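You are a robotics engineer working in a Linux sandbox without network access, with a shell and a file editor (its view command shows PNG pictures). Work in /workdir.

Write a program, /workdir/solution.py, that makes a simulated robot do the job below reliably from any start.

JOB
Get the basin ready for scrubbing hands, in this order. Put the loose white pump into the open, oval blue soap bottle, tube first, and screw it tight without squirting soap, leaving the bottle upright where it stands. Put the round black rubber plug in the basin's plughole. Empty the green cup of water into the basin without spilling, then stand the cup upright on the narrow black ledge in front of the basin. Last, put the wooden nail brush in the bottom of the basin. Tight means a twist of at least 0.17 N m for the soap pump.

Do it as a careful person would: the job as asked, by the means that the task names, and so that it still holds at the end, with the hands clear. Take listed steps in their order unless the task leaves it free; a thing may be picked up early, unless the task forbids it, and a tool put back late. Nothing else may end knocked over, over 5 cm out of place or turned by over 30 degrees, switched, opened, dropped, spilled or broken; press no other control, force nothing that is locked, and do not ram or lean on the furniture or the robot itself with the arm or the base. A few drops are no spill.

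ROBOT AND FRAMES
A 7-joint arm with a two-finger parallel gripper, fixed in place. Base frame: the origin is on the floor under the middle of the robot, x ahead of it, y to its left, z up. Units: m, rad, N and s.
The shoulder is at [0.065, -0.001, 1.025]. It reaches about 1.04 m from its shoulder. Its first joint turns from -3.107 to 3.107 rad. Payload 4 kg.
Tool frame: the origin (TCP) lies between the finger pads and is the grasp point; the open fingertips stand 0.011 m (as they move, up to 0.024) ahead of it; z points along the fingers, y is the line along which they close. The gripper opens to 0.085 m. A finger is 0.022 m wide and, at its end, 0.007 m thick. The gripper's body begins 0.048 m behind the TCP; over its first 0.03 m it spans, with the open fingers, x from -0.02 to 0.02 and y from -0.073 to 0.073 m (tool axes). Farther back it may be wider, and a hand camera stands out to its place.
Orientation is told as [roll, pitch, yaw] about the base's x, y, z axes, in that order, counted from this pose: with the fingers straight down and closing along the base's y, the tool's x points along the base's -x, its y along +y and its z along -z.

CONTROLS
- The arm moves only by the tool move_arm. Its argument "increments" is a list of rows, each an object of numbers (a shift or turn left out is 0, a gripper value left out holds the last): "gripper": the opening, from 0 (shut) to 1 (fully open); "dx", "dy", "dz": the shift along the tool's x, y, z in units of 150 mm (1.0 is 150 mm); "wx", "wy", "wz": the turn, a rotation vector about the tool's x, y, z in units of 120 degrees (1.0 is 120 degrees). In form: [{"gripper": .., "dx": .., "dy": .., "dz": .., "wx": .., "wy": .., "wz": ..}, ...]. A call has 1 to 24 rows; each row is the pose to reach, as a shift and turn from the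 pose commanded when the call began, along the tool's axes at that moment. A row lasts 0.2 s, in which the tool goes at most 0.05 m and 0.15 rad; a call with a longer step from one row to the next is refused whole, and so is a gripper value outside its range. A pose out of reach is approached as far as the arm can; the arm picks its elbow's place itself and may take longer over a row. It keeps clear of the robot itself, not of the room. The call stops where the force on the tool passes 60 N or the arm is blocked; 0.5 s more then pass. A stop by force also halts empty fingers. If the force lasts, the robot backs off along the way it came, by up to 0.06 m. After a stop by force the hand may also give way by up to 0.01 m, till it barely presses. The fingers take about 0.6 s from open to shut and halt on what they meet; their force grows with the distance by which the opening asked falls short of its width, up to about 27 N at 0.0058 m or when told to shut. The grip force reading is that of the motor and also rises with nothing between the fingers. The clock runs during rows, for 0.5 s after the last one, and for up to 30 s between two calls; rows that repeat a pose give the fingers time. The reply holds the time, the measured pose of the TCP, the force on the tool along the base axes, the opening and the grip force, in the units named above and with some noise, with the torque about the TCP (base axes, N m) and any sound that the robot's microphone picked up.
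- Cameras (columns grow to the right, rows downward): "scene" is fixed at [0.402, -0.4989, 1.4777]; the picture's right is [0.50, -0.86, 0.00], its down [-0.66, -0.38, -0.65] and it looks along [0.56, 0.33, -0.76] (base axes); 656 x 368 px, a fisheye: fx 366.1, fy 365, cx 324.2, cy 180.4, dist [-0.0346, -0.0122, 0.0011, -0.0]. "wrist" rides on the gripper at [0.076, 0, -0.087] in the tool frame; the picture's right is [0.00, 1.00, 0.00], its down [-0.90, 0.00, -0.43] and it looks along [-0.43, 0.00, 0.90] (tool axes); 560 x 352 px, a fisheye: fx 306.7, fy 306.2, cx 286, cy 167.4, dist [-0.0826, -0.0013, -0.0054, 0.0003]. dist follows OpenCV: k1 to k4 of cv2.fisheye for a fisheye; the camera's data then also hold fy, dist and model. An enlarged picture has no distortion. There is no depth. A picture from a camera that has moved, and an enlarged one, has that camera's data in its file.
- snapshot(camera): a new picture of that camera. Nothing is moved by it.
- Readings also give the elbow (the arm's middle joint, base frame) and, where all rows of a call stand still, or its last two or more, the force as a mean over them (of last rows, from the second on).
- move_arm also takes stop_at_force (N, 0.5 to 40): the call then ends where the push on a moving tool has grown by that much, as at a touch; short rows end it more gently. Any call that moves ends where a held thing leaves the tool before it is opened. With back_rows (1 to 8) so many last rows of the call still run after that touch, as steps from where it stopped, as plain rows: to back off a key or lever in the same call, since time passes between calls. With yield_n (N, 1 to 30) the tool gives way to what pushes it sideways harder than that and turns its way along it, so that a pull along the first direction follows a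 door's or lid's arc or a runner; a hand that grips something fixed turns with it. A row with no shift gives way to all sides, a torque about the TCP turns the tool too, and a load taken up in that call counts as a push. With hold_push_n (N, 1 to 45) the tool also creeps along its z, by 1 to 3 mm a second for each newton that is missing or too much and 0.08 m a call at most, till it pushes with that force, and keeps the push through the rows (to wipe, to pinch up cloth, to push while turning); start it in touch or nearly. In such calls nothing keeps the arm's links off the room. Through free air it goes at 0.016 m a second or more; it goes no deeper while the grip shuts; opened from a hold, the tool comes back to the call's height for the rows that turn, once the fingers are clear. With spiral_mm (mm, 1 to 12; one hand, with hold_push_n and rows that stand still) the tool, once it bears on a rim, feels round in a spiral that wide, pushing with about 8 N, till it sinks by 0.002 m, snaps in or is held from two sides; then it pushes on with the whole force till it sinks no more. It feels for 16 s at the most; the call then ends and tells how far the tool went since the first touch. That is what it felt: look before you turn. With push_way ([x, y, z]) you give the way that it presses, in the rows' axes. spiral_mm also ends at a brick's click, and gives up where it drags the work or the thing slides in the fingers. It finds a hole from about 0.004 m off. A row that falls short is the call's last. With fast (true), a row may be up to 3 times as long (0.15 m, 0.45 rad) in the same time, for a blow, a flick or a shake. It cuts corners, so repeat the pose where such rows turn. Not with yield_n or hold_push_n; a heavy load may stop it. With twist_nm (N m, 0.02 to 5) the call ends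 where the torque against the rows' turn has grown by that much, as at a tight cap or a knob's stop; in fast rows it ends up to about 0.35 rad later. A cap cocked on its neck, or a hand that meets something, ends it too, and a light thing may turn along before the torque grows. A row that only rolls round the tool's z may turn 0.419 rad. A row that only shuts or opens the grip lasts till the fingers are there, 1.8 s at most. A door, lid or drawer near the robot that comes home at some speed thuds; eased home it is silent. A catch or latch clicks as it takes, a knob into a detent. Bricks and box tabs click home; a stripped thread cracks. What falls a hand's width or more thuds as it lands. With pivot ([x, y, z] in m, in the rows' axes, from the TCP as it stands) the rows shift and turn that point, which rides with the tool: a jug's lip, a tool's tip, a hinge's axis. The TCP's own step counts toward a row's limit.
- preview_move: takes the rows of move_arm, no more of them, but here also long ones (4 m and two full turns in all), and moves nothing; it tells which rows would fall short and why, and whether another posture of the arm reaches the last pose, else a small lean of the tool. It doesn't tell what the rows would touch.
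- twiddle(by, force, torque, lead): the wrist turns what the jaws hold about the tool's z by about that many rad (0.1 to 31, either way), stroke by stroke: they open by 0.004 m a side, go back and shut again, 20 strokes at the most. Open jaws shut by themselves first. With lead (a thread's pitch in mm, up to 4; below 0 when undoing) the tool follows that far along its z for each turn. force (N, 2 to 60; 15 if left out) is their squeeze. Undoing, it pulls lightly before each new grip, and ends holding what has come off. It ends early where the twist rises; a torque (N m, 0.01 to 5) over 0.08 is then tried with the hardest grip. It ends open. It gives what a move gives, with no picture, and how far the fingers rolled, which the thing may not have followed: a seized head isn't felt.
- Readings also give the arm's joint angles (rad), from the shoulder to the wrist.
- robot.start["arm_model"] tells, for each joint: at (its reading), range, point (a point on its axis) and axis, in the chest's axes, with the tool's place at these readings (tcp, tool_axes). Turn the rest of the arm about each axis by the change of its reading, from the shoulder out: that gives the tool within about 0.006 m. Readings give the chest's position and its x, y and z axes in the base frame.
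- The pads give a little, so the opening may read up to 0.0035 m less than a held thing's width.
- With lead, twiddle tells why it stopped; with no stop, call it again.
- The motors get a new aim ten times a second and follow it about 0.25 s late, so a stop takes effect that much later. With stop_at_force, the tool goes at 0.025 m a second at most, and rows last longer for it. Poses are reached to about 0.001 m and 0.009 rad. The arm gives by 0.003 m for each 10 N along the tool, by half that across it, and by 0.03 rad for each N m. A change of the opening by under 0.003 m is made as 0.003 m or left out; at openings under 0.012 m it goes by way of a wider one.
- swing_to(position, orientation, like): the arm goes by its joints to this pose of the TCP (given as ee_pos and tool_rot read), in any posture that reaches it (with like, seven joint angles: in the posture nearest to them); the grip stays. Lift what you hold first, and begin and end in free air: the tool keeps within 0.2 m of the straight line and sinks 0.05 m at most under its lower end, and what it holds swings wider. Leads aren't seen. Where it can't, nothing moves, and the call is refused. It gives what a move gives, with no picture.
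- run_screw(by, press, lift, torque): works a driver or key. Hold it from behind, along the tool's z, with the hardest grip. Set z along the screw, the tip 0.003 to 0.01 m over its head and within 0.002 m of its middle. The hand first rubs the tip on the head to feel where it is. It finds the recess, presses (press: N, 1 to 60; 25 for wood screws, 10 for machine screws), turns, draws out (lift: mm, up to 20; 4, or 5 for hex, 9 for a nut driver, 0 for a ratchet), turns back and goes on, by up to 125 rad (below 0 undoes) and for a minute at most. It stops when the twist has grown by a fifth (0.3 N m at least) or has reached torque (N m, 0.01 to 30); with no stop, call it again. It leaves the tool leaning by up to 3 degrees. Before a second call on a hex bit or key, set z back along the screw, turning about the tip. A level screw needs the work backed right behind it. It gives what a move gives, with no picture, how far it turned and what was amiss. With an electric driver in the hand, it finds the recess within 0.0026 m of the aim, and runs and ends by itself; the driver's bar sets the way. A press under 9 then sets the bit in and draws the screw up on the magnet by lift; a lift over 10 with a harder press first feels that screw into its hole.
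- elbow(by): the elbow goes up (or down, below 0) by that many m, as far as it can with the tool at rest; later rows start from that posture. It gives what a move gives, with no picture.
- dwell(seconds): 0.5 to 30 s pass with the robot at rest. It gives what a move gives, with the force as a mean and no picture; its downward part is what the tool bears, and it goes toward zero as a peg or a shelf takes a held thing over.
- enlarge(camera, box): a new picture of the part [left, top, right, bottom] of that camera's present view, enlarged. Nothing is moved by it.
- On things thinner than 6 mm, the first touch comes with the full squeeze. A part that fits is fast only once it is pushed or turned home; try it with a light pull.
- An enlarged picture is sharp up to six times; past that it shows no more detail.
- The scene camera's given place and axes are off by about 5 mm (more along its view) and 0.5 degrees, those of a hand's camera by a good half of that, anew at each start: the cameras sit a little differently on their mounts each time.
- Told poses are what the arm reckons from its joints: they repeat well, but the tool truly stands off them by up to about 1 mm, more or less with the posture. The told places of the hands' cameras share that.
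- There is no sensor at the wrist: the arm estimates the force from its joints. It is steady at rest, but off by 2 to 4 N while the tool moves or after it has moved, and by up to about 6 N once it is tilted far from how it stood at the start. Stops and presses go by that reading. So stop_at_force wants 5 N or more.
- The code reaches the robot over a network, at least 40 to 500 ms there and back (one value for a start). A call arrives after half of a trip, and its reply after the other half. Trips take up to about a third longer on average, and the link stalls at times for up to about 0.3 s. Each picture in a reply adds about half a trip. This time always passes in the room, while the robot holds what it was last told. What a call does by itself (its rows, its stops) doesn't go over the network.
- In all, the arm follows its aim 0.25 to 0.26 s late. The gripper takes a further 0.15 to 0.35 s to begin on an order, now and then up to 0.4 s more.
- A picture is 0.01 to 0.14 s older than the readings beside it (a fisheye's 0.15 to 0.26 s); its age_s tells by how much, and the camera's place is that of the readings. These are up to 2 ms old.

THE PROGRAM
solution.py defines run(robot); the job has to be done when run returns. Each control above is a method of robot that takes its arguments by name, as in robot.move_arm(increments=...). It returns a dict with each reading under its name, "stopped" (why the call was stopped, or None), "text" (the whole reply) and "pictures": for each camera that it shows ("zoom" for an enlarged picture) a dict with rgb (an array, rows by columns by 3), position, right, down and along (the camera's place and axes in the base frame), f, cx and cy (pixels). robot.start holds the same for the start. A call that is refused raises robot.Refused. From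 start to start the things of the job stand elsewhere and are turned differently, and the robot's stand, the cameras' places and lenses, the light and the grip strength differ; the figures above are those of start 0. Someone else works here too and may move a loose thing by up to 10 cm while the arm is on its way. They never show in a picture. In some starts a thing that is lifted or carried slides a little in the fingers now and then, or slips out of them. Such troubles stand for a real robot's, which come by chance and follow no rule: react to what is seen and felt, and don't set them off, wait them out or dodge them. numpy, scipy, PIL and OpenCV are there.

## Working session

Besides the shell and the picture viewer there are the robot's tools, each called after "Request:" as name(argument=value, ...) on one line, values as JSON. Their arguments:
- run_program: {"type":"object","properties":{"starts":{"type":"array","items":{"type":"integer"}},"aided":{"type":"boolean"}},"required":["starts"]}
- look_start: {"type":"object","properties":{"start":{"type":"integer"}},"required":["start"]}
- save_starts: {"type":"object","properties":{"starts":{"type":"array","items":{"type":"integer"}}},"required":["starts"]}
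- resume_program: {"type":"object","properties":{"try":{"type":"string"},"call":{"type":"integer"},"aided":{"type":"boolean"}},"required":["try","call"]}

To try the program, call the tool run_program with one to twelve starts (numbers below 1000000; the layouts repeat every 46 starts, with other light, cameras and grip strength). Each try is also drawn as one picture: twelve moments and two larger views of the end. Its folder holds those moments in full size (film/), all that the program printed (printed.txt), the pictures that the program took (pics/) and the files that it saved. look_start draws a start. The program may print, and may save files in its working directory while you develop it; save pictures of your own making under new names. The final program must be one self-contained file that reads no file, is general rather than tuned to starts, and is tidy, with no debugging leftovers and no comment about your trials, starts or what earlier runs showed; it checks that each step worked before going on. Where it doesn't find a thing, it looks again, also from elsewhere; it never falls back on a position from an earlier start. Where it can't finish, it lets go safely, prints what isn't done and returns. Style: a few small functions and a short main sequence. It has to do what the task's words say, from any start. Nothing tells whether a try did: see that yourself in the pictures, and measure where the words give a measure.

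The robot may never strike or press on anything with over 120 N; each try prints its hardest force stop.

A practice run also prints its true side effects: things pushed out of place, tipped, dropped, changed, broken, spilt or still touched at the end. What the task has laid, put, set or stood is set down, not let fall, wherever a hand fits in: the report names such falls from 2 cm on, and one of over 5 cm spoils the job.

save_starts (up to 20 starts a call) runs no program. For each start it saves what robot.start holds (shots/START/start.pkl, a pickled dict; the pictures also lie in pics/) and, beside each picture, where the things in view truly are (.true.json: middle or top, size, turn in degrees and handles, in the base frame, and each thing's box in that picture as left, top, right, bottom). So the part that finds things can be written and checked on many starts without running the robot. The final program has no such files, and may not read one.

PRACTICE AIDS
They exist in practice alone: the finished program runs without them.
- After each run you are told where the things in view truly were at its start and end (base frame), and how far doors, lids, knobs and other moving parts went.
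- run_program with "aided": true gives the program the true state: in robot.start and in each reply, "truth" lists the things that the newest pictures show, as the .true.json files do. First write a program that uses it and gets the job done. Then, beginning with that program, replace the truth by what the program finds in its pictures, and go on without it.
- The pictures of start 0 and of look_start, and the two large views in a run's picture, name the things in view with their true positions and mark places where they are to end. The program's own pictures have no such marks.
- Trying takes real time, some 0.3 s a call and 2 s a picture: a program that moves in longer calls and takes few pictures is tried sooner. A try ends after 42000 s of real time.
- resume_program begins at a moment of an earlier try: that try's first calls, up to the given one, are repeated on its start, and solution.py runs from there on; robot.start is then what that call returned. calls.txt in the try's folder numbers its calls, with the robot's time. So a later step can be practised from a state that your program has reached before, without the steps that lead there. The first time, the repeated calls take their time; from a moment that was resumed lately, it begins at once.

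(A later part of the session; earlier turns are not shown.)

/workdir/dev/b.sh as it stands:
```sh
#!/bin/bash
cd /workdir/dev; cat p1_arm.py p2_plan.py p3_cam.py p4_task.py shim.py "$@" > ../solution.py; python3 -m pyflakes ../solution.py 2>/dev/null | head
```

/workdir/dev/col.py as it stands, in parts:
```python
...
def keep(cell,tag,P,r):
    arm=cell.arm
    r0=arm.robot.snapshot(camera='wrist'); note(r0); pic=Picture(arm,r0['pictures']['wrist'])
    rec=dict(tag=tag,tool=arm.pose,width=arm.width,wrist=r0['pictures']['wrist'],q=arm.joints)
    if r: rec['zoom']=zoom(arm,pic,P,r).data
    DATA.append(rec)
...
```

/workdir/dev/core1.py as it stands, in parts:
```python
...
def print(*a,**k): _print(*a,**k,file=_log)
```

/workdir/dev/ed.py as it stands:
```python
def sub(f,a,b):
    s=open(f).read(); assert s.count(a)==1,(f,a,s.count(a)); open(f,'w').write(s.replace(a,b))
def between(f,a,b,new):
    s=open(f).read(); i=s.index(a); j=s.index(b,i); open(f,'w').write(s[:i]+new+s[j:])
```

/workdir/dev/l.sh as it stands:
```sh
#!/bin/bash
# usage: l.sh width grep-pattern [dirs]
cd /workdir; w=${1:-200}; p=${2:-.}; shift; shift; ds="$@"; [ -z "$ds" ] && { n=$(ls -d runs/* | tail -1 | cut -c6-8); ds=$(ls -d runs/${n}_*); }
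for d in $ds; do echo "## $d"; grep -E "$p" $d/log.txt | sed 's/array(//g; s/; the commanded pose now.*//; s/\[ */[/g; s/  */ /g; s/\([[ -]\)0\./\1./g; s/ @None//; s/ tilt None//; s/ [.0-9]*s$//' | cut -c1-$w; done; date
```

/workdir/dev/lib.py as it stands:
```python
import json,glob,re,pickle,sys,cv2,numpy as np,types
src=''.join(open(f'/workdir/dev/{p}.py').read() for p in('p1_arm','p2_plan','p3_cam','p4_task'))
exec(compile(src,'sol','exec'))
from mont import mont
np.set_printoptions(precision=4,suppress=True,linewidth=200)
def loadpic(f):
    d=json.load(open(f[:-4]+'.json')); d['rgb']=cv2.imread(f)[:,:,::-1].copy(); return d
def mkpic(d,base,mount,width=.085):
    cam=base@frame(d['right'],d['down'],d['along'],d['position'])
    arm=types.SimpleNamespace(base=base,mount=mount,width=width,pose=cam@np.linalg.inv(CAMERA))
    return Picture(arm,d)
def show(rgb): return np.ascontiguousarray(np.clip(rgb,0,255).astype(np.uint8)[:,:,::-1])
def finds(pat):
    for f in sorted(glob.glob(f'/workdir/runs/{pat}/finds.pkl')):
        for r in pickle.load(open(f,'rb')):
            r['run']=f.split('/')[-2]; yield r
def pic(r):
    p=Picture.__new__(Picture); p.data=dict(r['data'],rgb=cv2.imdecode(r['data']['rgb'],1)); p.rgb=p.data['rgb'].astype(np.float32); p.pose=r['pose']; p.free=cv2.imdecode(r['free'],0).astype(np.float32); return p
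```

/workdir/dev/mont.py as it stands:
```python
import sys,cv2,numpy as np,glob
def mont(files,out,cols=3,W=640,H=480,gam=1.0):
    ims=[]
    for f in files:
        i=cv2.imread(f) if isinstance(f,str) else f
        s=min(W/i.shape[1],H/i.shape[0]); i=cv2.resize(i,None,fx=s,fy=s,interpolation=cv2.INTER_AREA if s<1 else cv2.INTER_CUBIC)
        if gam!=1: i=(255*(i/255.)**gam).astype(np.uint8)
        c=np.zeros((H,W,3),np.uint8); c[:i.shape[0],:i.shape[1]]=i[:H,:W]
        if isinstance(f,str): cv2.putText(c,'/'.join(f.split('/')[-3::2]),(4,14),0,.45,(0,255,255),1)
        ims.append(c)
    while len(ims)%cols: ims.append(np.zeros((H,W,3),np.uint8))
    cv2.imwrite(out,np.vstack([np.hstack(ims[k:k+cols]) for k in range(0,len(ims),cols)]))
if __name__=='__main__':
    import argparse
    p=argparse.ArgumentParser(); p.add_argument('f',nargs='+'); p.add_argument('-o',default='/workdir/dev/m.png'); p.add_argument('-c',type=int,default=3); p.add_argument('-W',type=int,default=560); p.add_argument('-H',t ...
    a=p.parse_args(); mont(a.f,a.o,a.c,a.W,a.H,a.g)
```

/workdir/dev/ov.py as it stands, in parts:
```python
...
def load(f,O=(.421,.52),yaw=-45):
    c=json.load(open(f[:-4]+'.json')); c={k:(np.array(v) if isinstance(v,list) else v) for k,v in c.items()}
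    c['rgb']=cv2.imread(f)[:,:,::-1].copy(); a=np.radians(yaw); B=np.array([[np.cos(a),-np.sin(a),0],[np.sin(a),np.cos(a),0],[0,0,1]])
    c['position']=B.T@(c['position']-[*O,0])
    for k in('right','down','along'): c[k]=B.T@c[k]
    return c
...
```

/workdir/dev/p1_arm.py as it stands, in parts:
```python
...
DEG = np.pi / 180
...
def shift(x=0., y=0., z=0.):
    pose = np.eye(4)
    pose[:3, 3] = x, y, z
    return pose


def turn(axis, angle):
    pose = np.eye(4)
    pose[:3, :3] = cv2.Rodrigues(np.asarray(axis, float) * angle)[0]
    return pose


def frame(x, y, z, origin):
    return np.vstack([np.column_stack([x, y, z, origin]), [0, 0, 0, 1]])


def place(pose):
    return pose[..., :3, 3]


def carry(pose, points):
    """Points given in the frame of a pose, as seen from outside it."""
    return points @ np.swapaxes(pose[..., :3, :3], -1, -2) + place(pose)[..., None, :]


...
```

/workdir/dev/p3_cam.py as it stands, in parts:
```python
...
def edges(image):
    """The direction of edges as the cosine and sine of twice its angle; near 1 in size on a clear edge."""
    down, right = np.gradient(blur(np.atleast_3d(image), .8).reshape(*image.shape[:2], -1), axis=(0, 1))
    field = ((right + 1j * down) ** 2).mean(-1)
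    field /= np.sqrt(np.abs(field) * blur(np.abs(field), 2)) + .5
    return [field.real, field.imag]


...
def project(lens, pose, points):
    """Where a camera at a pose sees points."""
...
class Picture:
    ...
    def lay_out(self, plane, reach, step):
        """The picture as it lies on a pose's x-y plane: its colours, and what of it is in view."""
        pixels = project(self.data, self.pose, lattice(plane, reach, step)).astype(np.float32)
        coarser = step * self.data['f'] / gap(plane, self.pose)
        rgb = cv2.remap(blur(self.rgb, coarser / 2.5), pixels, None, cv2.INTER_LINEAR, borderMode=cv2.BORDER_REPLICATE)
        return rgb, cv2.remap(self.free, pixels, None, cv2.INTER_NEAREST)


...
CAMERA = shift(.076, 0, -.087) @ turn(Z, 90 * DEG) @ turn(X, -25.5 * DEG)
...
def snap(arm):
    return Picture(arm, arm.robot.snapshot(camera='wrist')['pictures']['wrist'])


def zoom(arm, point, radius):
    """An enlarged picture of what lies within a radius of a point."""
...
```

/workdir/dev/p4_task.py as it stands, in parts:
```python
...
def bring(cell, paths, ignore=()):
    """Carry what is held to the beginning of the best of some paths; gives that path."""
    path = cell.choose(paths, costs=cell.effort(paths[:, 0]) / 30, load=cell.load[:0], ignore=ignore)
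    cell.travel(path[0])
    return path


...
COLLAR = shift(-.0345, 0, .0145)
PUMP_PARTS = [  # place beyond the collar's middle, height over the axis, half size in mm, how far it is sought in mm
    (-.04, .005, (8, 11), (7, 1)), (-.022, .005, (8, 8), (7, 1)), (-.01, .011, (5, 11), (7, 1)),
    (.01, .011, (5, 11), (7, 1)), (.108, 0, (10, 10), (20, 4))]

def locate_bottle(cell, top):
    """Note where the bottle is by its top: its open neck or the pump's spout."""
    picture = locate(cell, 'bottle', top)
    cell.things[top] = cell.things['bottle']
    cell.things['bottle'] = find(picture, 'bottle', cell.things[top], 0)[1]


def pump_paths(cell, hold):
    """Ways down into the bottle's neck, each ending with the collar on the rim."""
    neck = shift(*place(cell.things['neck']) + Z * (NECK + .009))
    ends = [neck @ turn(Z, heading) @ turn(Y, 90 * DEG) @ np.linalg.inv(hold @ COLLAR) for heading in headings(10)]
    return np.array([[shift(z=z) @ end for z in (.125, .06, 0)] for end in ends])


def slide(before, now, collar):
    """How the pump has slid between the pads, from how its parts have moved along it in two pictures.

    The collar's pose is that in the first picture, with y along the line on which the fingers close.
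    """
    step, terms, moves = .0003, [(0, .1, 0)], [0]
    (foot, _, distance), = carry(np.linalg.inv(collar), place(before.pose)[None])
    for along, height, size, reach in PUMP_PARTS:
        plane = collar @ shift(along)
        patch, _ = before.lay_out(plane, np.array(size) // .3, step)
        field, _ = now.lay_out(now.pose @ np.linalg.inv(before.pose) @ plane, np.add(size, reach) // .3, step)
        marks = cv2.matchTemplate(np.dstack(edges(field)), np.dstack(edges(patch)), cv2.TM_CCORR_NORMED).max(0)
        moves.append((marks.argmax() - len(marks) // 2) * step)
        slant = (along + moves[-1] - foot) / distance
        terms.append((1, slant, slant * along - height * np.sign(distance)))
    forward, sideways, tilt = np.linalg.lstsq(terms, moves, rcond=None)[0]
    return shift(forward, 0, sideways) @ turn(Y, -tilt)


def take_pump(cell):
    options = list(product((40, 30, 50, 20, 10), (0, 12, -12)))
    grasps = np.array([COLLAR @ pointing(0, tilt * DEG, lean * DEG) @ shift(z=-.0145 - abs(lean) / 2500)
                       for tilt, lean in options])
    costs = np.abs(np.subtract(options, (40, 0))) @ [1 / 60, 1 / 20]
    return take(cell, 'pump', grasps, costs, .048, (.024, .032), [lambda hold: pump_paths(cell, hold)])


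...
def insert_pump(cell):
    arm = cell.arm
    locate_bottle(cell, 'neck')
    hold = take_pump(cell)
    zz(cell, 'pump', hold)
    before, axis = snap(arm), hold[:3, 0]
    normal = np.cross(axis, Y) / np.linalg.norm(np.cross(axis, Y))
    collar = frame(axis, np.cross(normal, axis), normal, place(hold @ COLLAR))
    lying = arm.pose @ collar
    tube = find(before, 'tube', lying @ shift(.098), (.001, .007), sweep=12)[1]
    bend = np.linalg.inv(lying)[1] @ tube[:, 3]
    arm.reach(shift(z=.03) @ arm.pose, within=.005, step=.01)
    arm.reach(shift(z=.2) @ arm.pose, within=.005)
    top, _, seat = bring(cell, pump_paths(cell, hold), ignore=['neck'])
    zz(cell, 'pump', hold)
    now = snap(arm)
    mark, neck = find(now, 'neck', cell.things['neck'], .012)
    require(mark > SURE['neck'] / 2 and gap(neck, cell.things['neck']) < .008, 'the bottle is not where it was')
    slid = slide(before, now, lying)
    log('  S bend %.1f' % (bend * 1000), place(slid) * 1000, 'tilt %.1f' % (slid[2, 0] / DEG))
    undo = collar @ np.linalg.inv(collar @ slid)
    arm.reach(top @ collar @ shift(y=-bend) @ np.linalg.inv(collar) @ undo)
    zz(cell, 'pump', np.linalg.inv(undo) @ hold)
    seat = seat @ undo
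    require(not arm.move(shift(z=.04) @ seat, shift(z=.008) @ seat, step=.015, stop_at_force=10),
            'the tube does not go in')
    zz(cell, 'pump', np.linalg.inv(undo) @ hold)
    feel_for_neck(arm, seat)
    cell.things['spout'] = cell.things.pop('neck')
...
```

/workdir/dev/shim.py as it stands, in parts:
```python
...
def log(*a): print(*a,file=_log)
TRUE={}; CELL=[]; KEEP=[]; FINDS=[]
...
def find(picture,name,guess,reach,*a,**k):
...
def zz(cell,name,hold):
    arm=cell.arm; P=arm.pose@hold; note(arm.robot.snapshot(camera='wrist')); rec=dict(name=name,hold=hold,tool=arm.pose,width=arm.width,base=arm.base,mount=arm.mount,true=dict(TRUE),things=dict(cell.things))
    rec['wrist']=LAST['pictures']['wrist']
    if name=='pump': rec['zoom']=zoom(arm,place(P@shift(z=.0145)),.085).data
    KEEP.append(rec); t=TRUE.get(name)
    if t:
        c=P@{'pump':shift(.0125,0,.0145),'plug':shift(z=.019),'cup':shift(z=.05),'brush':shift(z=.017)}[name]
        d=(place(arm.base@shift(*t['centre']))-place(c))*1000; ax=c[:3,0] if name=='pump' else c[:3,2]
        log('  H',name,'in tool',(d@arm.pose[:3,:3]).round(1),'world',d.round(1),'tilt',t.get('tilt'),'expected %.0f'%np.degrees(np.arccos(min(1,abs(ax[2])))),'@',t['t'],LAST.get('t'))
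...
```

```bash
cd /workdir/dev && cat > t26.py <<'EOF'
from lib import *
for run in('030_start201','030_start203','030_start204'):
    k=pickle.load(open(f'/workdir/runs/{run}/keep.pkl','rb'))[0]; z,w=k['zoom'],k['wrist']
    print(z['rgb'].shape,z['f'],z['cx'],z['cy'],'axis vs wrist',np.degrees(np.arcsin(np.dot(z['along'],w['down']))).round(1),'half',np.degrees(np.arctan(z['cy']/z['f'])).round(1),'wrist',w['rgb'].shape,w['f'],w['cx'],w['cy'],w['dist'])
    cam=k['tool']@CAMERA; pt=place(k['tool']@k['hold']@shift(z=.0145)); mid=project(w,cam,pt); half=w['f']*np.arctan2(.085,np.linalg.norm(pt-place(cam))); print('  box',mid-half,mid+half, project(w,cam,carry(k['tool']@k['hold'],np.array([[.076,0,.0145]]))))
EOF
python3 t26.py
```

```text
(560, 560, 3) 330.5 281.0 291.7 axis vs wrist 0.0 half 41.4 wrist (352, 560, 3) 306.7 286.0 167.4 [-0.0826 -0.0013 -0.0054  0.0003]
  box [105.1778 -37.0053] [466.227 324.044] [[285.3359  -3.2733]]
(560, 560, 3) 349.5 277.4 294.2 axis vs wrist -0.0 half 40.1 wrist (352, 560, 3) 306.7 286.0 167.4 [-0.0826 -0.0013 -0.0054  0.0003]
  box [113.6095 -25.3275] [461.0517 322.1147] [[286.9538  19.689 ]]
(560, 560, 3) 351.0 283.4 295.3 axis vs wrist -0.0 half 40.1 wrist (352, 560, 3) 306.7 286.0 167.4 [-0.0826 -0.0013 -0.0054  0.0003]
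  box [111.4376 -25.3576] [458.6907 321.8954] [[284.5107  19.415 ]]
```

```bash
cd /workdir/dev && python3 - <<'EOF'
from ed import *
between('p4_task.py','def slide(','def take_pump','''def view_pump(arm, collar):
    """Pictures of the held pump's top and of its tube's tip, each with the collar's pose if nothing has slid."""
    collar = arm.pose @ collar
    return [zoom(arm, place(collar @ shift(along)), .05) for along in (-.015, .108)]


def slide(before, now, collar):
    """How the pump has slid between the pads, from how its parts have moved along it between two views.

    The collar's pose is that in the first view, with y along the line on which the fingers close.
    """
    step, terms, moves = .0003, [(0, .1, 0)], [0]
    (foot, _, distance), = carry(np.linalg.inv(collar), place(before[0].pose)[None])
    for view, along, height, size, reach in PUMP_PARTS:
        old, new, plane = before[view], now[view], collar @ shift(along)
        patch, _ = old.lay_out(plane, np.array(size) // .3, step)
        field, _ = new.lay_out(new.pose @ np.linalg.inv(old.pose) @ plane, np.add(size, reach) // .3, step)
        marks = cv2.matchTemplate(np.dstack(edges(field)), np.dstack(edges(patch)), cv2.TM_CCORR_NORMED).max(0)
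        moves.append((marks.argmax() - len(marks) // 2) * step)
        slant = (along + moves[-1] - foot) / distance
        terms.append((1, slant, slant * along - height * np.sign(distance)))
        log('  P %.1f %.2f' % (moves[-1] * 1000, marks.max()))
    forward, sideways, tilt = np.linalg.lstsq(terms, moves, rcond=None)[0]
    return shift(forward, 0, sideways) @ turn(Y, -tilt)


''')
between('p4_task.py','PUMP_PARTS =','\n\n\ndef locate_bottle','''PUMP_PARTS = [  # view, place beyond the collar's middle, height over the axis, half size in mm, reach of search in mm
    (0, -.04, .005, (8, 11), (7, 1)), (0, -.022, .005, (8, 8), (7, 1)), (0, -.01, .011, (5, 11), (7, 1)),
    (0, .01, .011, (5, 11), (7, 1)), (1, .108, 0, (10, 10), (20, 4))]''')
between('p4_task.py',"    before, axis = snap(arm)","    undo = collar","""    axis = hold[:3, 0]
    normal = np.cross(axis, Y) / np.linalg.norm(np.cross(axis, Y))
    collar = frame(axis, np.cross(normal, axis), normal, place(hold @ COLLAR))
    before, lying = view_pump(arm, collar), arm.pose @ collar
    tube = find(before[1], 'tube', lying @ shift(.098), (.001, .007), sweep=12)[1]
    bend = np.linalg.inv(lying)[1] @ tube[:, 3]
    arm.reach(shift(z=.03) @ arm.pose, within=.005, step=.01)
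    arm.reach(shift(z=.2) @ arm.pose, within=.005)
    top, _, seat = bring(cell, pump_paths(cell, hold), ignore=['neck'])
    zz(cell, 'pump', hold)
    now = view_pump(arm, collar)
    slid = slide(before, now, lying)
    zz_slide(before, now, lying)
    log('  S bend %.1f' % (bend * 1000), place(slid) * 1000, 'tilt %.1f' % (slid[2, 0] / DEG))
""")
sub('shim.py',"LAST={}\n","""def zz_slide(before,now,lying):
    KEEP.append(dict(name='slide',pics=[dict(data=p.data,pose=p.pose) for p in before+now],lying=lying,true=dict(TRUE)))
LAST={}
""")
sub('shim.py',"    if name=='pump': rec['zoom']=zoom(arm,place(P@shift(z=.0145)),.085).data\n","")
EOF
echo 'STEPS=STEPS[:2]' > x2.py; ./b.sh x2.py
```

```text
(no output)
```

Request:
run_program(starts=[201,203,205,206,207,208,209,210,211,212], aided=true)

```text
start 201: the program ran to its end; ended at 241 s after 148 calls; force stops 0; side effects: none; picture: runs/032_start201/film.png
truly, at the start (base frame, m): blue soap bottle middle [0.289, 0.299, 0.805], turned -51.0 degrees; rubber basin plug middle [0.446, 0.206, 0.763], turned 83.0 degrees; plughole top [0.455, 0.479, 0.772], turned -45.0 degrees; plastic cup middle [0.49, 0.053, 0.794], turned 69.0 degrees; white basin middle [0.457, 0.485, 0.808], turned -45.0 degrees; basin ledge top [0.284, 0.313, 0.744], turned -45.0 degrees; nail brush middle [0.199, 0.418, 0.761], turned -66.0 degrees; basin top [0.457, 0.485, 0.78], turned -45.0 degrees; spare pump head middle [0.723, -0.127, 0.895], slid to -0.0 (shut 0.0, open 0.011); spare pump middle [0.728, -0.12, 0.813], turned -37.0 degrees; clear spare bottle middle [0.728, -0.12, 0.805], turned -37.0 degrees
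truly, at the end (base frame, m): blue soap bottle middle [0.283, 0.311, 0.805], turned -54.0 degrees; rubber basin plug middle [0.446, 0.206, 0.763], turned 83.0 degrees; plughole top [0.455, 0.479, 0.772], turned -45.0 degrees; plastic cup middle [0.49, 0.053, 0.794], turned 69.0 degrees; white basin middle [0.457, 0.485, 0.808], turned -45.0 degrees; basin ledge top [0.284, 0.313, 0.744], turned -45.0 degrees; nail brush middle [0.199, 0.418, 0.761], turned -66.0 degrees; basin top [0.457, 0.485, 0.78], turned -45.0 degrees; soap pump head middle [0.289, 0.316, 0.899], slid to -0.0 (shut 0.0, open 0.011); soap pump middle [0.283, 0.311, 0.817], turned 130.0 degrees; tap knob middle [0.532, 0.555, 1.034], turned to 0.0 degrees (shut 0.0, open 90.0)
truly, parts that move: spare pump head slides from 0 (shut) to 11 (open) mm: -0 at the start, -0 to -0 on the way, -0 at the end; soap pump head slides from 0 (shut) to 11 (open) mm: -0 at the start, -0 to 1.3 on the way, -0 at the end; tap knob turns from 0 (shut) to 90 (open) degrees: 0 at the start, 0 to 0 on the way, 0 at the end
insert_pump: the collar does not meet the neck

start 203: the program ran to its end; ended at 104 s after 62 calls; force stops 0; side effects: none; picture: runs/032_start203/film.png
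truly, at the start (base frame, m): blue soap bottle middle [0.324, 0.405, 0.805], turned -51.0 degrees; rubber basin plug middle [0.421, 0.282, 0.763], turned -137.0 degrees; plughole top [0.49, 0.585, 0.772], turned -45.0 degrees; plastic cup middle [0.612, 0.156, 0.794], turned 29.0 degrees; white basin middle [0.492, 0.591, 0.808], turned -45.0 degrees; basin ledge top [0.319, 0.419, 0.744], turned -45.0 degrees; nail brush middle [0.205, 0.477, 0.761], turned 149.0 degrees; basin top [0.492, 0.591, 0.78], turned -45.0 degrees; soap pump middle [0.37, 0.391, 0.758], turned 26.0 degrees; soap pump head middle [0.399, 0.314, 0.755], slid to -0.0 (shut 0.0, open 0.011)
truly, at the end (base frame, m): blue soap bottle middle [0.324, 0.405, 0.805], turned -51.0 degrees; rubber basin plug middle [0.421, 0.282, 0.763], turned -137.0 degrees; plughole top [0.49, 0.585, 0.772], turned -45.0 degrees; plastic cup middle [0.612, 0.156, 0.794], turned 29.0 degrees; white basin middle [0.492, 0.591, 0.808], turned -45.0 degrees; nail brush middle [0.205, 0.477, 0.761], turned 149.0 degrees; basin top [0.492, 0.591, 0.78], turned -45.0 degrees; soap pump head middle [0.326, 0.396, 0.899], slid to -0.0 (shut 0.0, open 0.011); soap pump middle [0.324, 0.405, 0.817], turned 11.0 degrees; tap knob middle [0.568, 0.661, 1.034], turned to 0.0 degrees (shut 0.0, open 90.0)
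truly, parts that move: soap pump head slides from 0 (shut) to 11 (open) mm: -0 at the start, -0 to -0 on the way, -0 at the end; tap knob turns from 0 (shut) to 90 (open) degrees: 0 at the start, 0 to 0 on the way, 0 at the end

start 205: the program ran to its end; ended at 132 s after 74 calls; force stops 0; side effects: none; picture: runs/032_start205/film.png
truly, at the start (base frame, m): blue soap bottle middle [0.289, 0.37, 0.805], turned -51.0 degrees; rubber basin plug middle [0.41, 0.232, 0.763], turned -138.0 degrees; plughole top [0.454, 0.55, 0.772], turned -45.0 degrees; plastic cup middle [0.486, 0.004, 0.794], turned 104.0 degrees; white basin middle [0.457, 0.556, 0.808], turned -45.0 degrees; basin ledge top [0.284, 0.383, 0.744], turned -45.0 degrees; nail brush middle [0.177, 0.529, 0.761], turned -73.0 degrees; basin top [0.457, 0.556, 0.78], turned -45.0 degrees; soap pump middle [0.335, 0.356, 0.758], turned 26.0 degrees; soap pump head middle [0.364, 0.278, 0.755], slid to -0.0 (shut 0.0, open 0.011)
truly, at the end (base frame, m): blue soap bottle middle [0.289, 0.371, 0.805], turned -51.0 degrees; rubber basin plug middle [0.41, 0.232, 0.763], turned -138.0 degrees; plughole top [0.454, 0.55, 0.772], turned -45.0 degrees; plastic cup middle [0.486, 0.004, 0.794], turned 104.0 degrees; white basin middle [0.457, 0.556, 0.808], turned -45.0 degrees; basin ledge top [0.284, 0.383, 0.744], turned -45.0 degrees; nail brush middle [0.177, 0.529, 0.761], turned -73.0 degrees; basin top [0.457, 0.556, 0.78], turned -45.0 degrees; soap pump head middle [0.291, 0.362, 0.899], slid to -0.0 (shut 0.0, open 0.011); soap pump middle [0.289, 0.371, 0.817], turned 10.0 degrees; tap knob middle [0.532, 0.626, 1.034], turned to 0.0 degrees (shut 0.0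, open 90.0)
truly, parts that move: soap pump head slides from 0 (shut) to 11 (open) mm: -0 at the start, -0 to -0 on the way, -0 at the end; tap knob turns from 0 (shut) to 90 (open) degrees: 0 at the start, 0 to 0 on the way, 0 at the end

start 206: the program ran to its end; ended at 199 s after 112 calls; force stops 0; side effects: none; picture: runs/032_start206/film.png
truly, at the start (base frame, m): blue soap bottle middle [0.324, 0.335, 0.805], turned -51.0 degrees; rubber basin plug middle [0.42, 0.204, 0.763], turned 173.0 degrees; plughole top [0.49, 0.514, 0.772], turned -45.0 degrees; plastic cup middle [0.698, 0.031, 0.794], turned -36.0 degrees; white basin middle [0.492, 0.521, 0.808], turned -45.0 degrees; basin ledge top [0.319, 0.348, 0.744], turned -45.0 degrees; nail brush middle [0.17, 0.476, 0.761], turned 85.0 degrees; basin top [0.492, 0.521, 0.78], turned -45.0 degrees; soap pump middle [0.37, 0.321, 0.758], turned 26.0 degrees; soap pump head middle [0.399, 0.243, 0.755], slid to -0.0 (shut 0.0, open 0.011)
truly, at the end (base frame, m): blue soap bottle middle [0.32, 0.335, 0.805], turned -51.0 degrees; rubber basin plug middle [0.42, 0.204, 0.763], turned 173.0 degrees; plughole top [0.49, 0.514, 0.772], turned -45.0 degrees; plastic cup middle [0.698, 0.031, 0.794], turned -36.0 degrees; white basin middle [0.492, 0.521, 0.808], turned -45.0 degrees; basin ledge top [0.319, 0.348, 0.744], turned -45.0 degrees; nail brush middle [0.17, 0.476, 0.761], turned 85.0 degrees; basin top [0.492, 0.521, 0.78], turned -45.0 degrees; soap pump head middle [0.322, 0.327, 0.899], slid to -0.0 (shut 0.0, open 0.011); soap pump middle [0.32, 0.335, 0.817], turned 10.0 degrees; tap knob middle [0.568, 0.591, 1.034], turned to 0.0 degrees (shut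 0.0, open 90.0)
truly, parts that move: soap pump head slides from 0 (shut) to 11 (open) mm: -0 at the start, -0 to -0 on the way, -0 at the end; tap knob turns from 0 (shut) to 90 (open) degrees: 0 at the start, 0 to 0 on the way, 0 at the end

start 207: the program ran to its end; ended at 134 s after 79 calls; force stops 0; side effects: none; picture: runs/032_start207/film.png
truly, at the start (base frame, m): blue soap bottle middle [0.254, 0.405, 0.805], turned -51.0 degrees; rubber basin plug middle [0.378, 0.275, 0.763], turned -169.0 degrees; plughole top [0.419, 0.585, 0.772], turned -45.0 degrees; plastic cup middle [0.361, 0.118, 0.794], turned 133.0 degrees; white basin middle [0.421, 0.591, 0.808], turned -45.0 degrees; basin ledge top [0.249, 0.419, 0.744], turned -45.0 degrees; nail brush middle [0.115, 0.574, 0.761], turned 157.0 degrees; basin top [0.421, 0.591, 0.78], turned -45.0 degrees; spare pump head middle [0.688, -0.021, 0.895], slid to -0.0 (shut 0.0, open 0.011)
truly, at the end (base frame, m): blue soap bottle middle [0.252, 0.405, 0.805], turned -52.0 degrees; rubber basin plug middle [0.378, 0.275, 0.763], turned -169.0 degrees; plughole top [0.419, 0.585, 0.772], turned -45.0 degrees; plastic cup middle [0.361, 0.118, 0.794], turned 133.0 degrees; white basin middle [0.421, 0.591, 0.808], turned -45.0 degrees; basin ledge top [0.249, 0.419, 0.744], turned -45.0 degrees; nail brush middle [0.115, 0.574, 0.761], turned 157.0 degrees; basin top [0.421, 0.591, 0.78], turned -45.0 degrees; soap pump head middle [0.253, 0.396, 0.899], slid to -0.0 (shut 0.0, open 0.011); soap pump middle [0.252, 0.405, 0.817], turned 10.0 degrees; tap knob middle [0.497, 0.661, 1.034], turned to 0.0 degrees (shut 0.0, open 90.0)
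truly, parts that move: spare pump head slides from 0 (shut) to 11 (open) mm: -0 at the start, -0 to -0 on the way, -0 at the end; tap knob turns from 0 (shut) to 90 (open) degrees: 0 at the start, 0 to 0 on the way, 0 at the end; soap pump head slides from 0 (shut) to 11 (open) mm: -0 at the start, -0 to -0 on the way, -0 at the end

start 208: the program ran to its end; ended at 149 s after 75 calls; force stops 0; side effects: none; picture: runs/032_start208/film.png
truly, at the start (base frame, m): blue soap bottle middle [0.325, 0.405, 0.805], turned -51.0 degrees; rubber basin plug middle [0.491, 0.336, 0.763], turned -148.0 degrees; plughole top [0.49, 0.585, 0.772], turned -45.0 degrees; plastic cup middle [0.705, 0.202, 0.794], turned 143.0 degrees; white basin middle [0.492, 0.591, 0.808], turned -45.0 degrees; basin ledge top [0.32, 0.419, 0.744], turned -45.0 degrees; nail brush middle [0.194, 0.503, 0.761], turned 166.0 degrees; basin top [0.492, 0.591, 0.78], turned -45.0 degrees
truly, at the end (base frame, m): blue soap bottle middle [0.321, 0.407, 0.805], turned -47.0 degrees; rubber basin plug middle [0.491, 0.336, 0.763], turned -148.0 degrees; plughole top [0.49, 0.585, 0.772], turned -45.0 degrees; plastic cup middle [0.705, 0.202, 0.794], turned 143.0 degrees; white basin middle [0.492, 0.591, 0.808], turned -45.0 degrees; nail brush middle [0.194, 0.503, 0.761], turned 166.0 degrees; basin top [0.492, 0.591, 0.78], turned -45.0 degrees; soap pump head middle [0.322, 0.399, 0.899], slid to -0.0 (shut 0.0, open 0.011); soap pump middle [0.321, 0.407, 0.817], turned 8.0 degrees; tap knob middle [0.568, 0.661, 1.034], turned to 0.0 degrees (shut 0.0, open 90.0)
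truly, parts that move: tap knob turns from 0 (shut) to 90 (open) degrees: 0 at the start, 0 to 0 on the way, 0 at the end; soap pump head slides from 0 (shut) to 11 (open) mm: -0 at the start, -0 to -0 on the way, -0 at the end

start 209: the program ran to its end; ended at 136 s after 71 calls; force stops 0; side effects: none; picture: runs/032_start209/film.png
truly, at the start (base frame, m): blue soap bottle middle [0.254, 0.405, 0.805], turned -51.0 degrees; rubber basin plug middle [0.409, 0.212, 0.763], turned 25.0 degrees; plughole top [0.419, 0.585, 0.772], turned -45.0 degrees; plastic cup middle [0.566, 0.083, 0.794], turned 161.0 degrees; white basin middle [0.421, 0.591, 0.808], turned -45.0 degrees; basin ledge top [0.249, 0.419, 0.744], turned -45.0 degrees; nail brush middle [0.207, 0.477, 0.761], turned -146.0 degrees; basin top [0.421, 0.591, 0.78], turned -45.0 degrees; soap pump head middle [0.328, 0.314, 0.755], slid to -0.0 (shut 0.0, open 0.011); soap pump middle [0.299, 0.391, 0.758], turned 26.0 degrees; spare pump head middle [0.688, -0.021, 0.895], slid to -0.0 (shut 0.0, open 0.011)
truly, at the end (base frame, m): blue soap bottle middle [0.253, 0.406, 0.805], turned -51.0 degrees; rubber basin plug middle [0.409, 0.212, 0.763], turned 25.0 degrees; plughole top [0.419, 0.585, 0.772], turned -45.0 degrees; plastic cup middle [0.566, 0.083, 0.794], turned 161.0 degrees; white basin middle [0.421, 0.591, 0.808], turned -45.0 degrees; nail brush middle [0.207, 0.477, 0.761], turned -146.0 degrees; basin top [0.421, 0.591, 0.78], turned -45.0 degrees; soap pump head middle [0.255, 0.397, 0.899], slid to -0.0 (shut 0.0, open 0.011); soap pump middle [0.253, 0.406, 0.817], turned 11.0 degrees; tap knob middle [0.497, 0.661, 1.034], turned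 to 0.0 degrees (shut 0.0, open 90.0)
truly, parts that move: soap pump head slides from 0 (shut) to 11 (open) mm: -0 at the start, -0 to -0 on the way, -0 at the end; spare pump head slides from 0 (shut) to 11 (open) mm: -0 at the start, -0 to -0 on the way, -0 at the end; tap knob turns from 0 (shut) to 90 (open) degrees: 0 at the start, 0 to 0 on the way, 0 at the end

start 210: the program ran to its end; ended at 211 s after 118 calls; force stops 0; side effects: none; picture: runs/032_start210/film.png
truly, at the start (base frame, m): blue soap bottle middle [0.289, 0.37, 0.805], turned -51.0 degrees; rubber basin plug middle [0.424, 0.284, 0.763], turned 81.0 degrees; plughole top [0.454, 0.55, 0.772], turned -45.0 degrees; plastic cup middle [0.37, 0.038, 0.794], turned 80.0 degrees; white basin middle [0.457, 0.556, 0.808], turned -45.0 degrees; basin ledge top [0.284, 0.383, 0.744], turned -45.0 degrees; nail brush middle [0.227, 0.47, 0.761], turned 49.0 degrees; basin top [0.457, 0.556, 0.78], turned -45.0 degrees; spare pump head middle [0.723, -0.056, 0.895], slid to -0.0 (shut 0.0, open 0.011)
truly, at the end (base frame, m): blue soap bottle middle [0.291, 0.368, 0.805], turned -52.0 degrees; rubber basin plug middle [0.481, 0.223, 0.763], turned 80.0 degrees; plughole top [0.454, 0.55, 0.772], turned -45.0 degrees; plastic cup middle [0.37, 0.038, 0.794], turned 80.0 degrees; white basin middle [0.457, 0.556, 0.808], turned -45.0 degrees; basin ledge top [0.284, 0.383, 0.744], turned -45.0 degrees; nail brush middle [0.227, 0.47, 0.761], turned 49.0 degrees; basin top [0.457, 0.556, 0.78], turned -45.0 degrees; soap pump head middle [0.292, 0.36, 0.899], slid to -0.0 (shut 0.0, open 0.011); soap pump middle [0.291, 0.368, 0.817], turned 10.0 degrees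; tap knob middle [0.532, 0.626, 1.034], turned to 0.0 degrees (shut 0.0, open 90.0)
truly, parts that move: spare pump head slides from 0 (shut) to 11 (open) mm: -0 at the start, -0 to -0 on the way, -0 at the end; tap knob turns from 0 (shut) to 90 (open) degrees: 0 at the start, 0 to 0 on the way, 0 at the end; soap pump head slides from 0 (shut) to 11 (open) mm: -0 at the start, -0 to -0 on the way, -0 at the end
insert_pump: the arm finds no way to its place

start 211: the program ran to its end; ended at 122 s after 63 calls; force stops 0; side effects: none; picture: runs/032_start211/film.png
truly, at the start (base frame, m): blue soap bottle middle [0.324, 0.405, 0.805], turned -51.0 degrees; rubber basin plug middle [0.455, 0.234, 0.763], turned -11.0 degrees; plughole top [0.49, 0.585, 0.772], turned -45.0 degrees; plastic cup middle [0.537, -0.041, 0.794], turned 161.0 degrees; white basin middle [0.492, 0.591, 0.808], turned -45.0 degrees; nail brush middle [0.248, 0.487, 0.761], turned 142.0 degrees; basin top [0.492, 0.591, 0.78], turned -45.0 degrees
truly, at the end (base frame, m): blue soap bottle middle [0.324, 0.404, 0.805], turned -51.0 degrees; rubber basin plug middle [0.455, 0.234, 0.763], turned -11.0 degrees; plughole top [0.49, 0.585, 0.772], turned -45.0 degrees; plastic cup middle [0.537, -0.041, 0.794], turned 161.0 degrees; white basin middle [0.492, 0.591, 0.808], turned -45.0 degrees; nail brush middle [0.248, 0.487, 0.761], turned 142.0 degrees; basin top [0.492, 0.591, 0.78], turned -45.0 degrees; soap pump head middle [0.325, 0.396, 0.899], slid to -0.0 (shut 0.0, open 0.011); soap pump middle [0.324, 0.404, 0.817], turned 10.0 degrees; tap knob middle [0.568, 0.661, 1.034], turned to 0.0 degrees (shut 0.0, open 90.0)
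truly, parts that move: tap knob turns from 0 (shut) to 90 (open) degrees: 0 at the start, 0 to 0 on the way, 0 at the end; soap pump head slides from 0 (shut) to 11 (open) mm: -0 at the start, -0 to -0 on the way, -0 at the end

start 212: the program ran to its end; ended at 363 s after 190 calls; force stops 0; side effects: none; picture: runs/032_start212/film.png
truly, at the start (base frame, m): blue soap bottle middle [0.254, 0.335, 0.805], turned -51.0 degrees; rubber basin plug middle [0.366, 0.197, 0.763], turned -16.0 degrees; plughole top [0.419, 0.514, 0.772], turned -45.0 degrees; plastic cup middle [0.561, 0.126, 0.794], turned 15.0 degrees; white basin middle [0.421, 0.521, 0.808], turned -45.0 degrees; basin ledge top [0.249, 0.348, 0.744], turned -45.0 degrees; nail brush middle [0.17, 0.432, 0.761], turned 107.0 degrees; basin top [0.421, 0.521, 0.78], turned -45.0 degrees; soap pump head middle [0.328, 0.243, 0.755], slid to -0.0 (shut 0.0, open 0.011); soap pump middle [0.299, 0.32, 0.758], turned 26.0 degrees; tap knob middle [0.497, 0.591, 1.034], turned to 0.0 degrees (shut 0.0, open 90.0)
truly, at the end (base frame, m): blue soap bottle middle [0.254, 0.335, 0.805], turned -51.0 degrees; rubber basin plug middle [0.366, 0.197, 0.763], turned -16.0 degrees; plughole top [0.419, 0.514, 0.772], turned -45.0 degrees; plastic cup middle [0.561, 0.126, 0.794], turned 15.0 degrees; white basin middle [0.421, 0.521, 0.808], turned -45.0 degrees; nail brush middle [0.17, 0.432, 0.761], turned 107.0 degrees; basin top [0.421, 0.521, 0.78], turned -45.0 degrees; soap pump head middle [0.327, 0.243, 0.755], slid to -0.0 (shut 0.0, open 0.011); soap pump middle [0.3, 0.321, 0.758], turned 25.0 degrees; tap knob middle [0.497, 0.591, 1.034], turned to 0.0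 degrees (shut 0.0, open 90.0)
truly, parts that move: soap pump head slides from 0 (shut) to 11 (open) mm: -0 at the start, -0 to -0 on the way, -0 at the end; tap knob turns from 0 (shut) to 90 (open) degrees: 0 at the start, 0 to 0 on the way, 0 at the end
insert_pump: the arm finds no way to its place
insert_pump: the arm finds no way to its place
insert_pump: the arm finds no way to its place
insert_pump: the arm finds no way to its place
Not done: put the pump into the bottle
```

```bash
cd /workdir/dev && ./l.sh 130 '^  [HSP]|^!!|FAIL|Error' | awk '/^ P/{printf "%s",$0; next}1'; for d in ../runs/032*; do echo $d $(grep -c 'feel_for_neck' $d/log.txt) $(grep 'feel_for_neck' $d/log.txt | tail -1 | cut -c1-130); done
```

```text
## runs/032_start201
 H pump in tool [-.2 . .5] world [-. . -.5] tilt 90 expected 90 @ None None
 H pump in tool [2.3 .3 -12.8] world [11.4 -4.4 4.6] tilt 11 expected 0 @ None None
 P -3.6 .38 P -4.5 .38 P -7.2 .23 P -2.4 .42 P -14.1 .25 S bend 1.7 [-5.7401 . 4.4038] tilt 4.6
 H pump in tool [11.4 .9 -17.7] world [19.5 -7.9 .8] tilt 15 expected 0 @ None None
 H pump in tool [11.2 -.2 -17.3] world [19.4 -6.7 .6] tilt 15 expected 0 @ None None
!! the collar does not meet the neck feel_for_neck<insert_pump
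 H pump in tool [1.5 .8 1.5] world [-1.6 1.5 -.5] tilt 90 expected 90 @ None None
 H pump in tool [.7 .5 1.8] world [-1.2 -. -1.5] tilt 0 expected 0 @ None None
 P .0 .48 P .0 .51 P .0 .29 P .0 .50 P -.3 .29 S bend 2.6 [-.0341 . .1305] tilt .1
 H pump in tool [1.6 .4 1.1] world [-.3 -.4 -1.9] tilt 1 expected 0 @ None None
 H pump in tool [.9 .6 .9] world [-.5 -.5 -1.3] tilt 0 expected 0 @ None None
## runs/032_start203
 H pump in tool [-1.6 -1. -.7] world [1.2 -1.5 -.5] tilt 90 expected 90 @ None None
 H pump in tool [-.3 -.1 -.8] world [-.3 -.3 .7] tilt 0 expected 0 @ None None
 P .0 .47 P .0 .50 P .0 .38 P .3 .42 P .0 .38 S bend 3.4 [.0714 . -.4387] tilt .3
 H pump in tool [-1.1 -.5 -.2] world [.8 -.1 1. ] tilt 0 expected 0 @ None None
 H pump in tool [-1. -.7 -.3] world [.8 -.2 1. ] tilt 1 expected 0 @ None None
## runs/032_start205
 H pump in tool [.8 -.3 1.3] world [-1.5 .2 -.5] tilt 90 expected 90 @ None None
 H pump in tool [.6 1.2 -4.7] world [-3.8 -1.7 2.5] tilt 4 expected 0 @ None None
 P -2.4 .35 P -2.7 .52 P -3.3 .30 P -3.3 .51 P 7.5 .35 S bend 3.4 [-2.4625 . -1.2147] tilt -4.9
 H pump in tool [-.7 1.2 .8] world [.1 1.6 . ] tilt 0 expected 1 @ None None
 H pump in tool [-1.1 1. 1.2] world [.6 1.8 .2] tilt 1 expected 0 @ None None
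## runs/032_start206
 H pump in tool [-.6 -.1 .1] world [.3 -.3 -.5] tilt 90 expected 90 @ None None
 H pump in tool [-1.5 .1 .4] world [.9 .9 .9] tilt 0 expected 0 @ None None
 P .0 .55 P .0 .59 P .0 .27 P .3 .51 P -.3 .33 S bend 4.3 [.079 . -.3079] tilt .4
 H pump in tool [-1.2 -.4 .4] world [1.1 .3 .7] tilt 1 expected 0 @ None None
 H pump in tool [-1.2 -.2 -.1] world [.6 .3 1. ] tilt 1 expected 0 @ None None
## runs/032_start207
 H pump in tool [.7 .5 1.2] world [-1.1 .9 -.5] tilt 90 expected 90 @ None None
 H pump in tool [.5 1. 1.2] world [-.1 1.1 -1.1] tilt 0 expected 0 @ None None
 P .0 .51 P .0 .63 P .0 .43 P .3 .59 P .0 .42 S bend 4.3 [.0886 . -.4181] tilt .3
 H pump in tool [.4 1.3 1.1] world [-.4 1.4 -1. ] tilt 0 expected 0 @ None None
 H pump in tool [-. .6 1.1] world [.3 1.1 -.7] tilt 0 expected 0 @ None None
## runs/032_start208
 H pump in tool [-.4 2.4 .3] world [.9 2.2 -.5] tilt 90 expected 90 @ None None
 H pump in tool [-.2 2.3 .3] world [-1.2 2. -. ] tilt 1 expected 0 @ None None
 P .0 .51 P .0 .56 P .0 .38 P .3 .52 P .0 .42 S bend 7.2 [.0828 . -.413 ] tilt .3
 H pump in tool [-1.4 1.6 .6] world [. 2.1 .7] tilt 1 expected 0 @ None None
 H pump in tool [-.9 2.4 .4] world [-.9 2.4 .4] tilt 1 expected 0 @ None None
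## runs/032_start209
 H pump in tool [.7 -.8 1.2] world [-1.5 -.3 -.5] tilt 90 expected 90 @ None None
 H pump in tool [2.3 -.4 2.1] world [.4 -.2 -3.1] tilt 1 expected 0 @ None None
 P .0 .44 P .0 .55 P .0 .44 P .3 .54 P .0 .47 S bend 2.1 [.084 . -.4197] tilt .3
 H pump in tool [1.4 -.5 1.2] world [.3 -.3 -1.8] tilt 1 expected 0 @ None None
 H pump in tool [.5 -.9 1. ] world [.9 -.4 -1. ] tilt 1 expected 0 @ None None
## runs/032_start210
 H pump in tool [-.6 .4 .3] world [.6 .2 -.5] tilt 90 expected 90 @ None None
!! the arm finds no way to its place swing<swing<swing<swing<tr
 H pump in tool [-1.3 .5 -.5] world [1.4 .1 -.5] tilt 90 expected 90 @ None None
 H pump in tool [-.8 .5 -.2] world [-. .6 .7] tilt 0 expected 0 @ None None
 P .0 .53 P .0 .58 P -6.0 .30 P .3 .57 P -.3 .45 S bend 4.3 [-1.5152 . 1.4982] tilt -1.7
 H pump in tool [. .4 1.1] world [.4 .9 -.7] tilt 1 expected 0 @ None None
 H pump in tool [.6 .8 .9] world [-.3 .9 -1. ] tilt 1 expected 0 @ None None
## runs/032_start211
 H pump in tool [.4 -.1 1. ] world [-.9 .2 -.5] tilt 90 expected 90 @ None None
 H pump in tool [.7 -.3 .1] world [-.1 -.4 -.6] tilt 1 expected 0 @ None None
 P .0 .49 P .0 .51 P .0 .39 P .3 .50 P .0 .40 S bend 2.1 [.0757 . -.4327] tilt .3
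 H pump in tool [.4 . .4] world [. .1 -.6] tilt 1 expected 0 @ None None
 H pump in tool [.6 .3 1.1] world [.2 .5 -1.2] tilt 1 expected 0 @ None None
## runs/032_start212
 H pump in tool [-.5 -. .3] world [.3 -.1 -.5] tilt 90 expected 90 @ None None
!! the arm finds no way to its place swing<swing<swing<swing<tr
 H pump in tool [-.5 2.2 .3] world [1. 2. -.5] tilt 90 expected 90 @ None None
!! the arm finds no way to its place swing<swing<swing<swing<tr
 H pump in tool [-.6 .4 .2] world [.5 .2 -.5] tilt 90 expected 90 @ None None
!! the arm finds no way to its place swing<swing<swing<swing<tr
 H pump in tool [-.9 .3 .1] world [.8 .1 -.5] tilt 90 expected 90 @ None None
!! the arm finds no way to its place swing<swing<swing<swing<tr
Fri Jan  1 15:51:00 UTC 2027
../runs/032_start201 37 m feel_for_neck<insert_pump 232.3 [ 0.0132 -0.2496 0.8733] q [ 0.1 0.7 -0. 2.2 -1.2 1.1 -0.2] F [ 2. -1. -1.] w 0.0276 32.0 [
../runs/032_start203 2 m feel_for_neck<insert_pump 94.6 [ 0.0061 -0.2572 0.8737] q [1.6 0.7 0.1 1.9 1.1 1. 0.6] F [2. 0. 3.] w 0.0275 26.9 ["stopped in
../runs/032_start205 16 m feel_for_neck<insert_pump 122.2 [ 0.0027 -0.259 0.87 ] q [1.7 0.7 0. 2. 1.2 1.1 0.4] F [ 1. 0. -2.] w 0.0275 42.0 ["stoppe
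../runs/032_start206 52 m feel_for_neck<insert_pump 188.2 [ 0.0051 -0.2558 0.8753] q [ 1.5 0.6 -0.1 2.2 1.3 1. 0.4] F [-1. 4. -2.] w 0.0277 32.0 [
../runs/032_start207 16 m feel_for_neck<insert_pump 125.0 [ 0.0035 -0.2581 0.8744] q [ 1.7 0.7 -0. 1.9 1. 1.1 0.6] F [-3. 0. 1.] w 0.0275 41.6 [
../runs/032_start208 16 m feel_for_neck<insert_pump 138.0 [ 0.002 -0.258 0.8738] q [1.6 0.7 0. 1.9 1.1 1. 0.6] F [ 1. 1. -0.] w 0.0276 34.2 ["stoppe
../runs/032_start209 10 m feel_for_neck<insert_pump 124.9 [ 0.0032 -0.2577 0.8755] q [ 1.7 0.7 -0. 1.9 1. 1.1 0.6] F [2. 2. 2.] w 0.0275 31.1 ["st
../runs/032_start210 12 m feel_for_neck<insert_pump 201.4 [ 0.0039 -0.2596 0.8724] q [1.6 0.7 0. 2. 1.1 1. 0.5] F [ 1. -1. 1.] w 0.0275 31.5 ["stoppe
../runs/032_start211 2 m feel_for_neck<insert_pump 111.4 [ 0.0043 -0.2579 0.8752] q [1.6 0.7 0.1 1.9 1.1 1. 0.6] F [ 1. -0. 1.] w 0.0277 25.0 ["stoppe
../runs/032_start212 0
```

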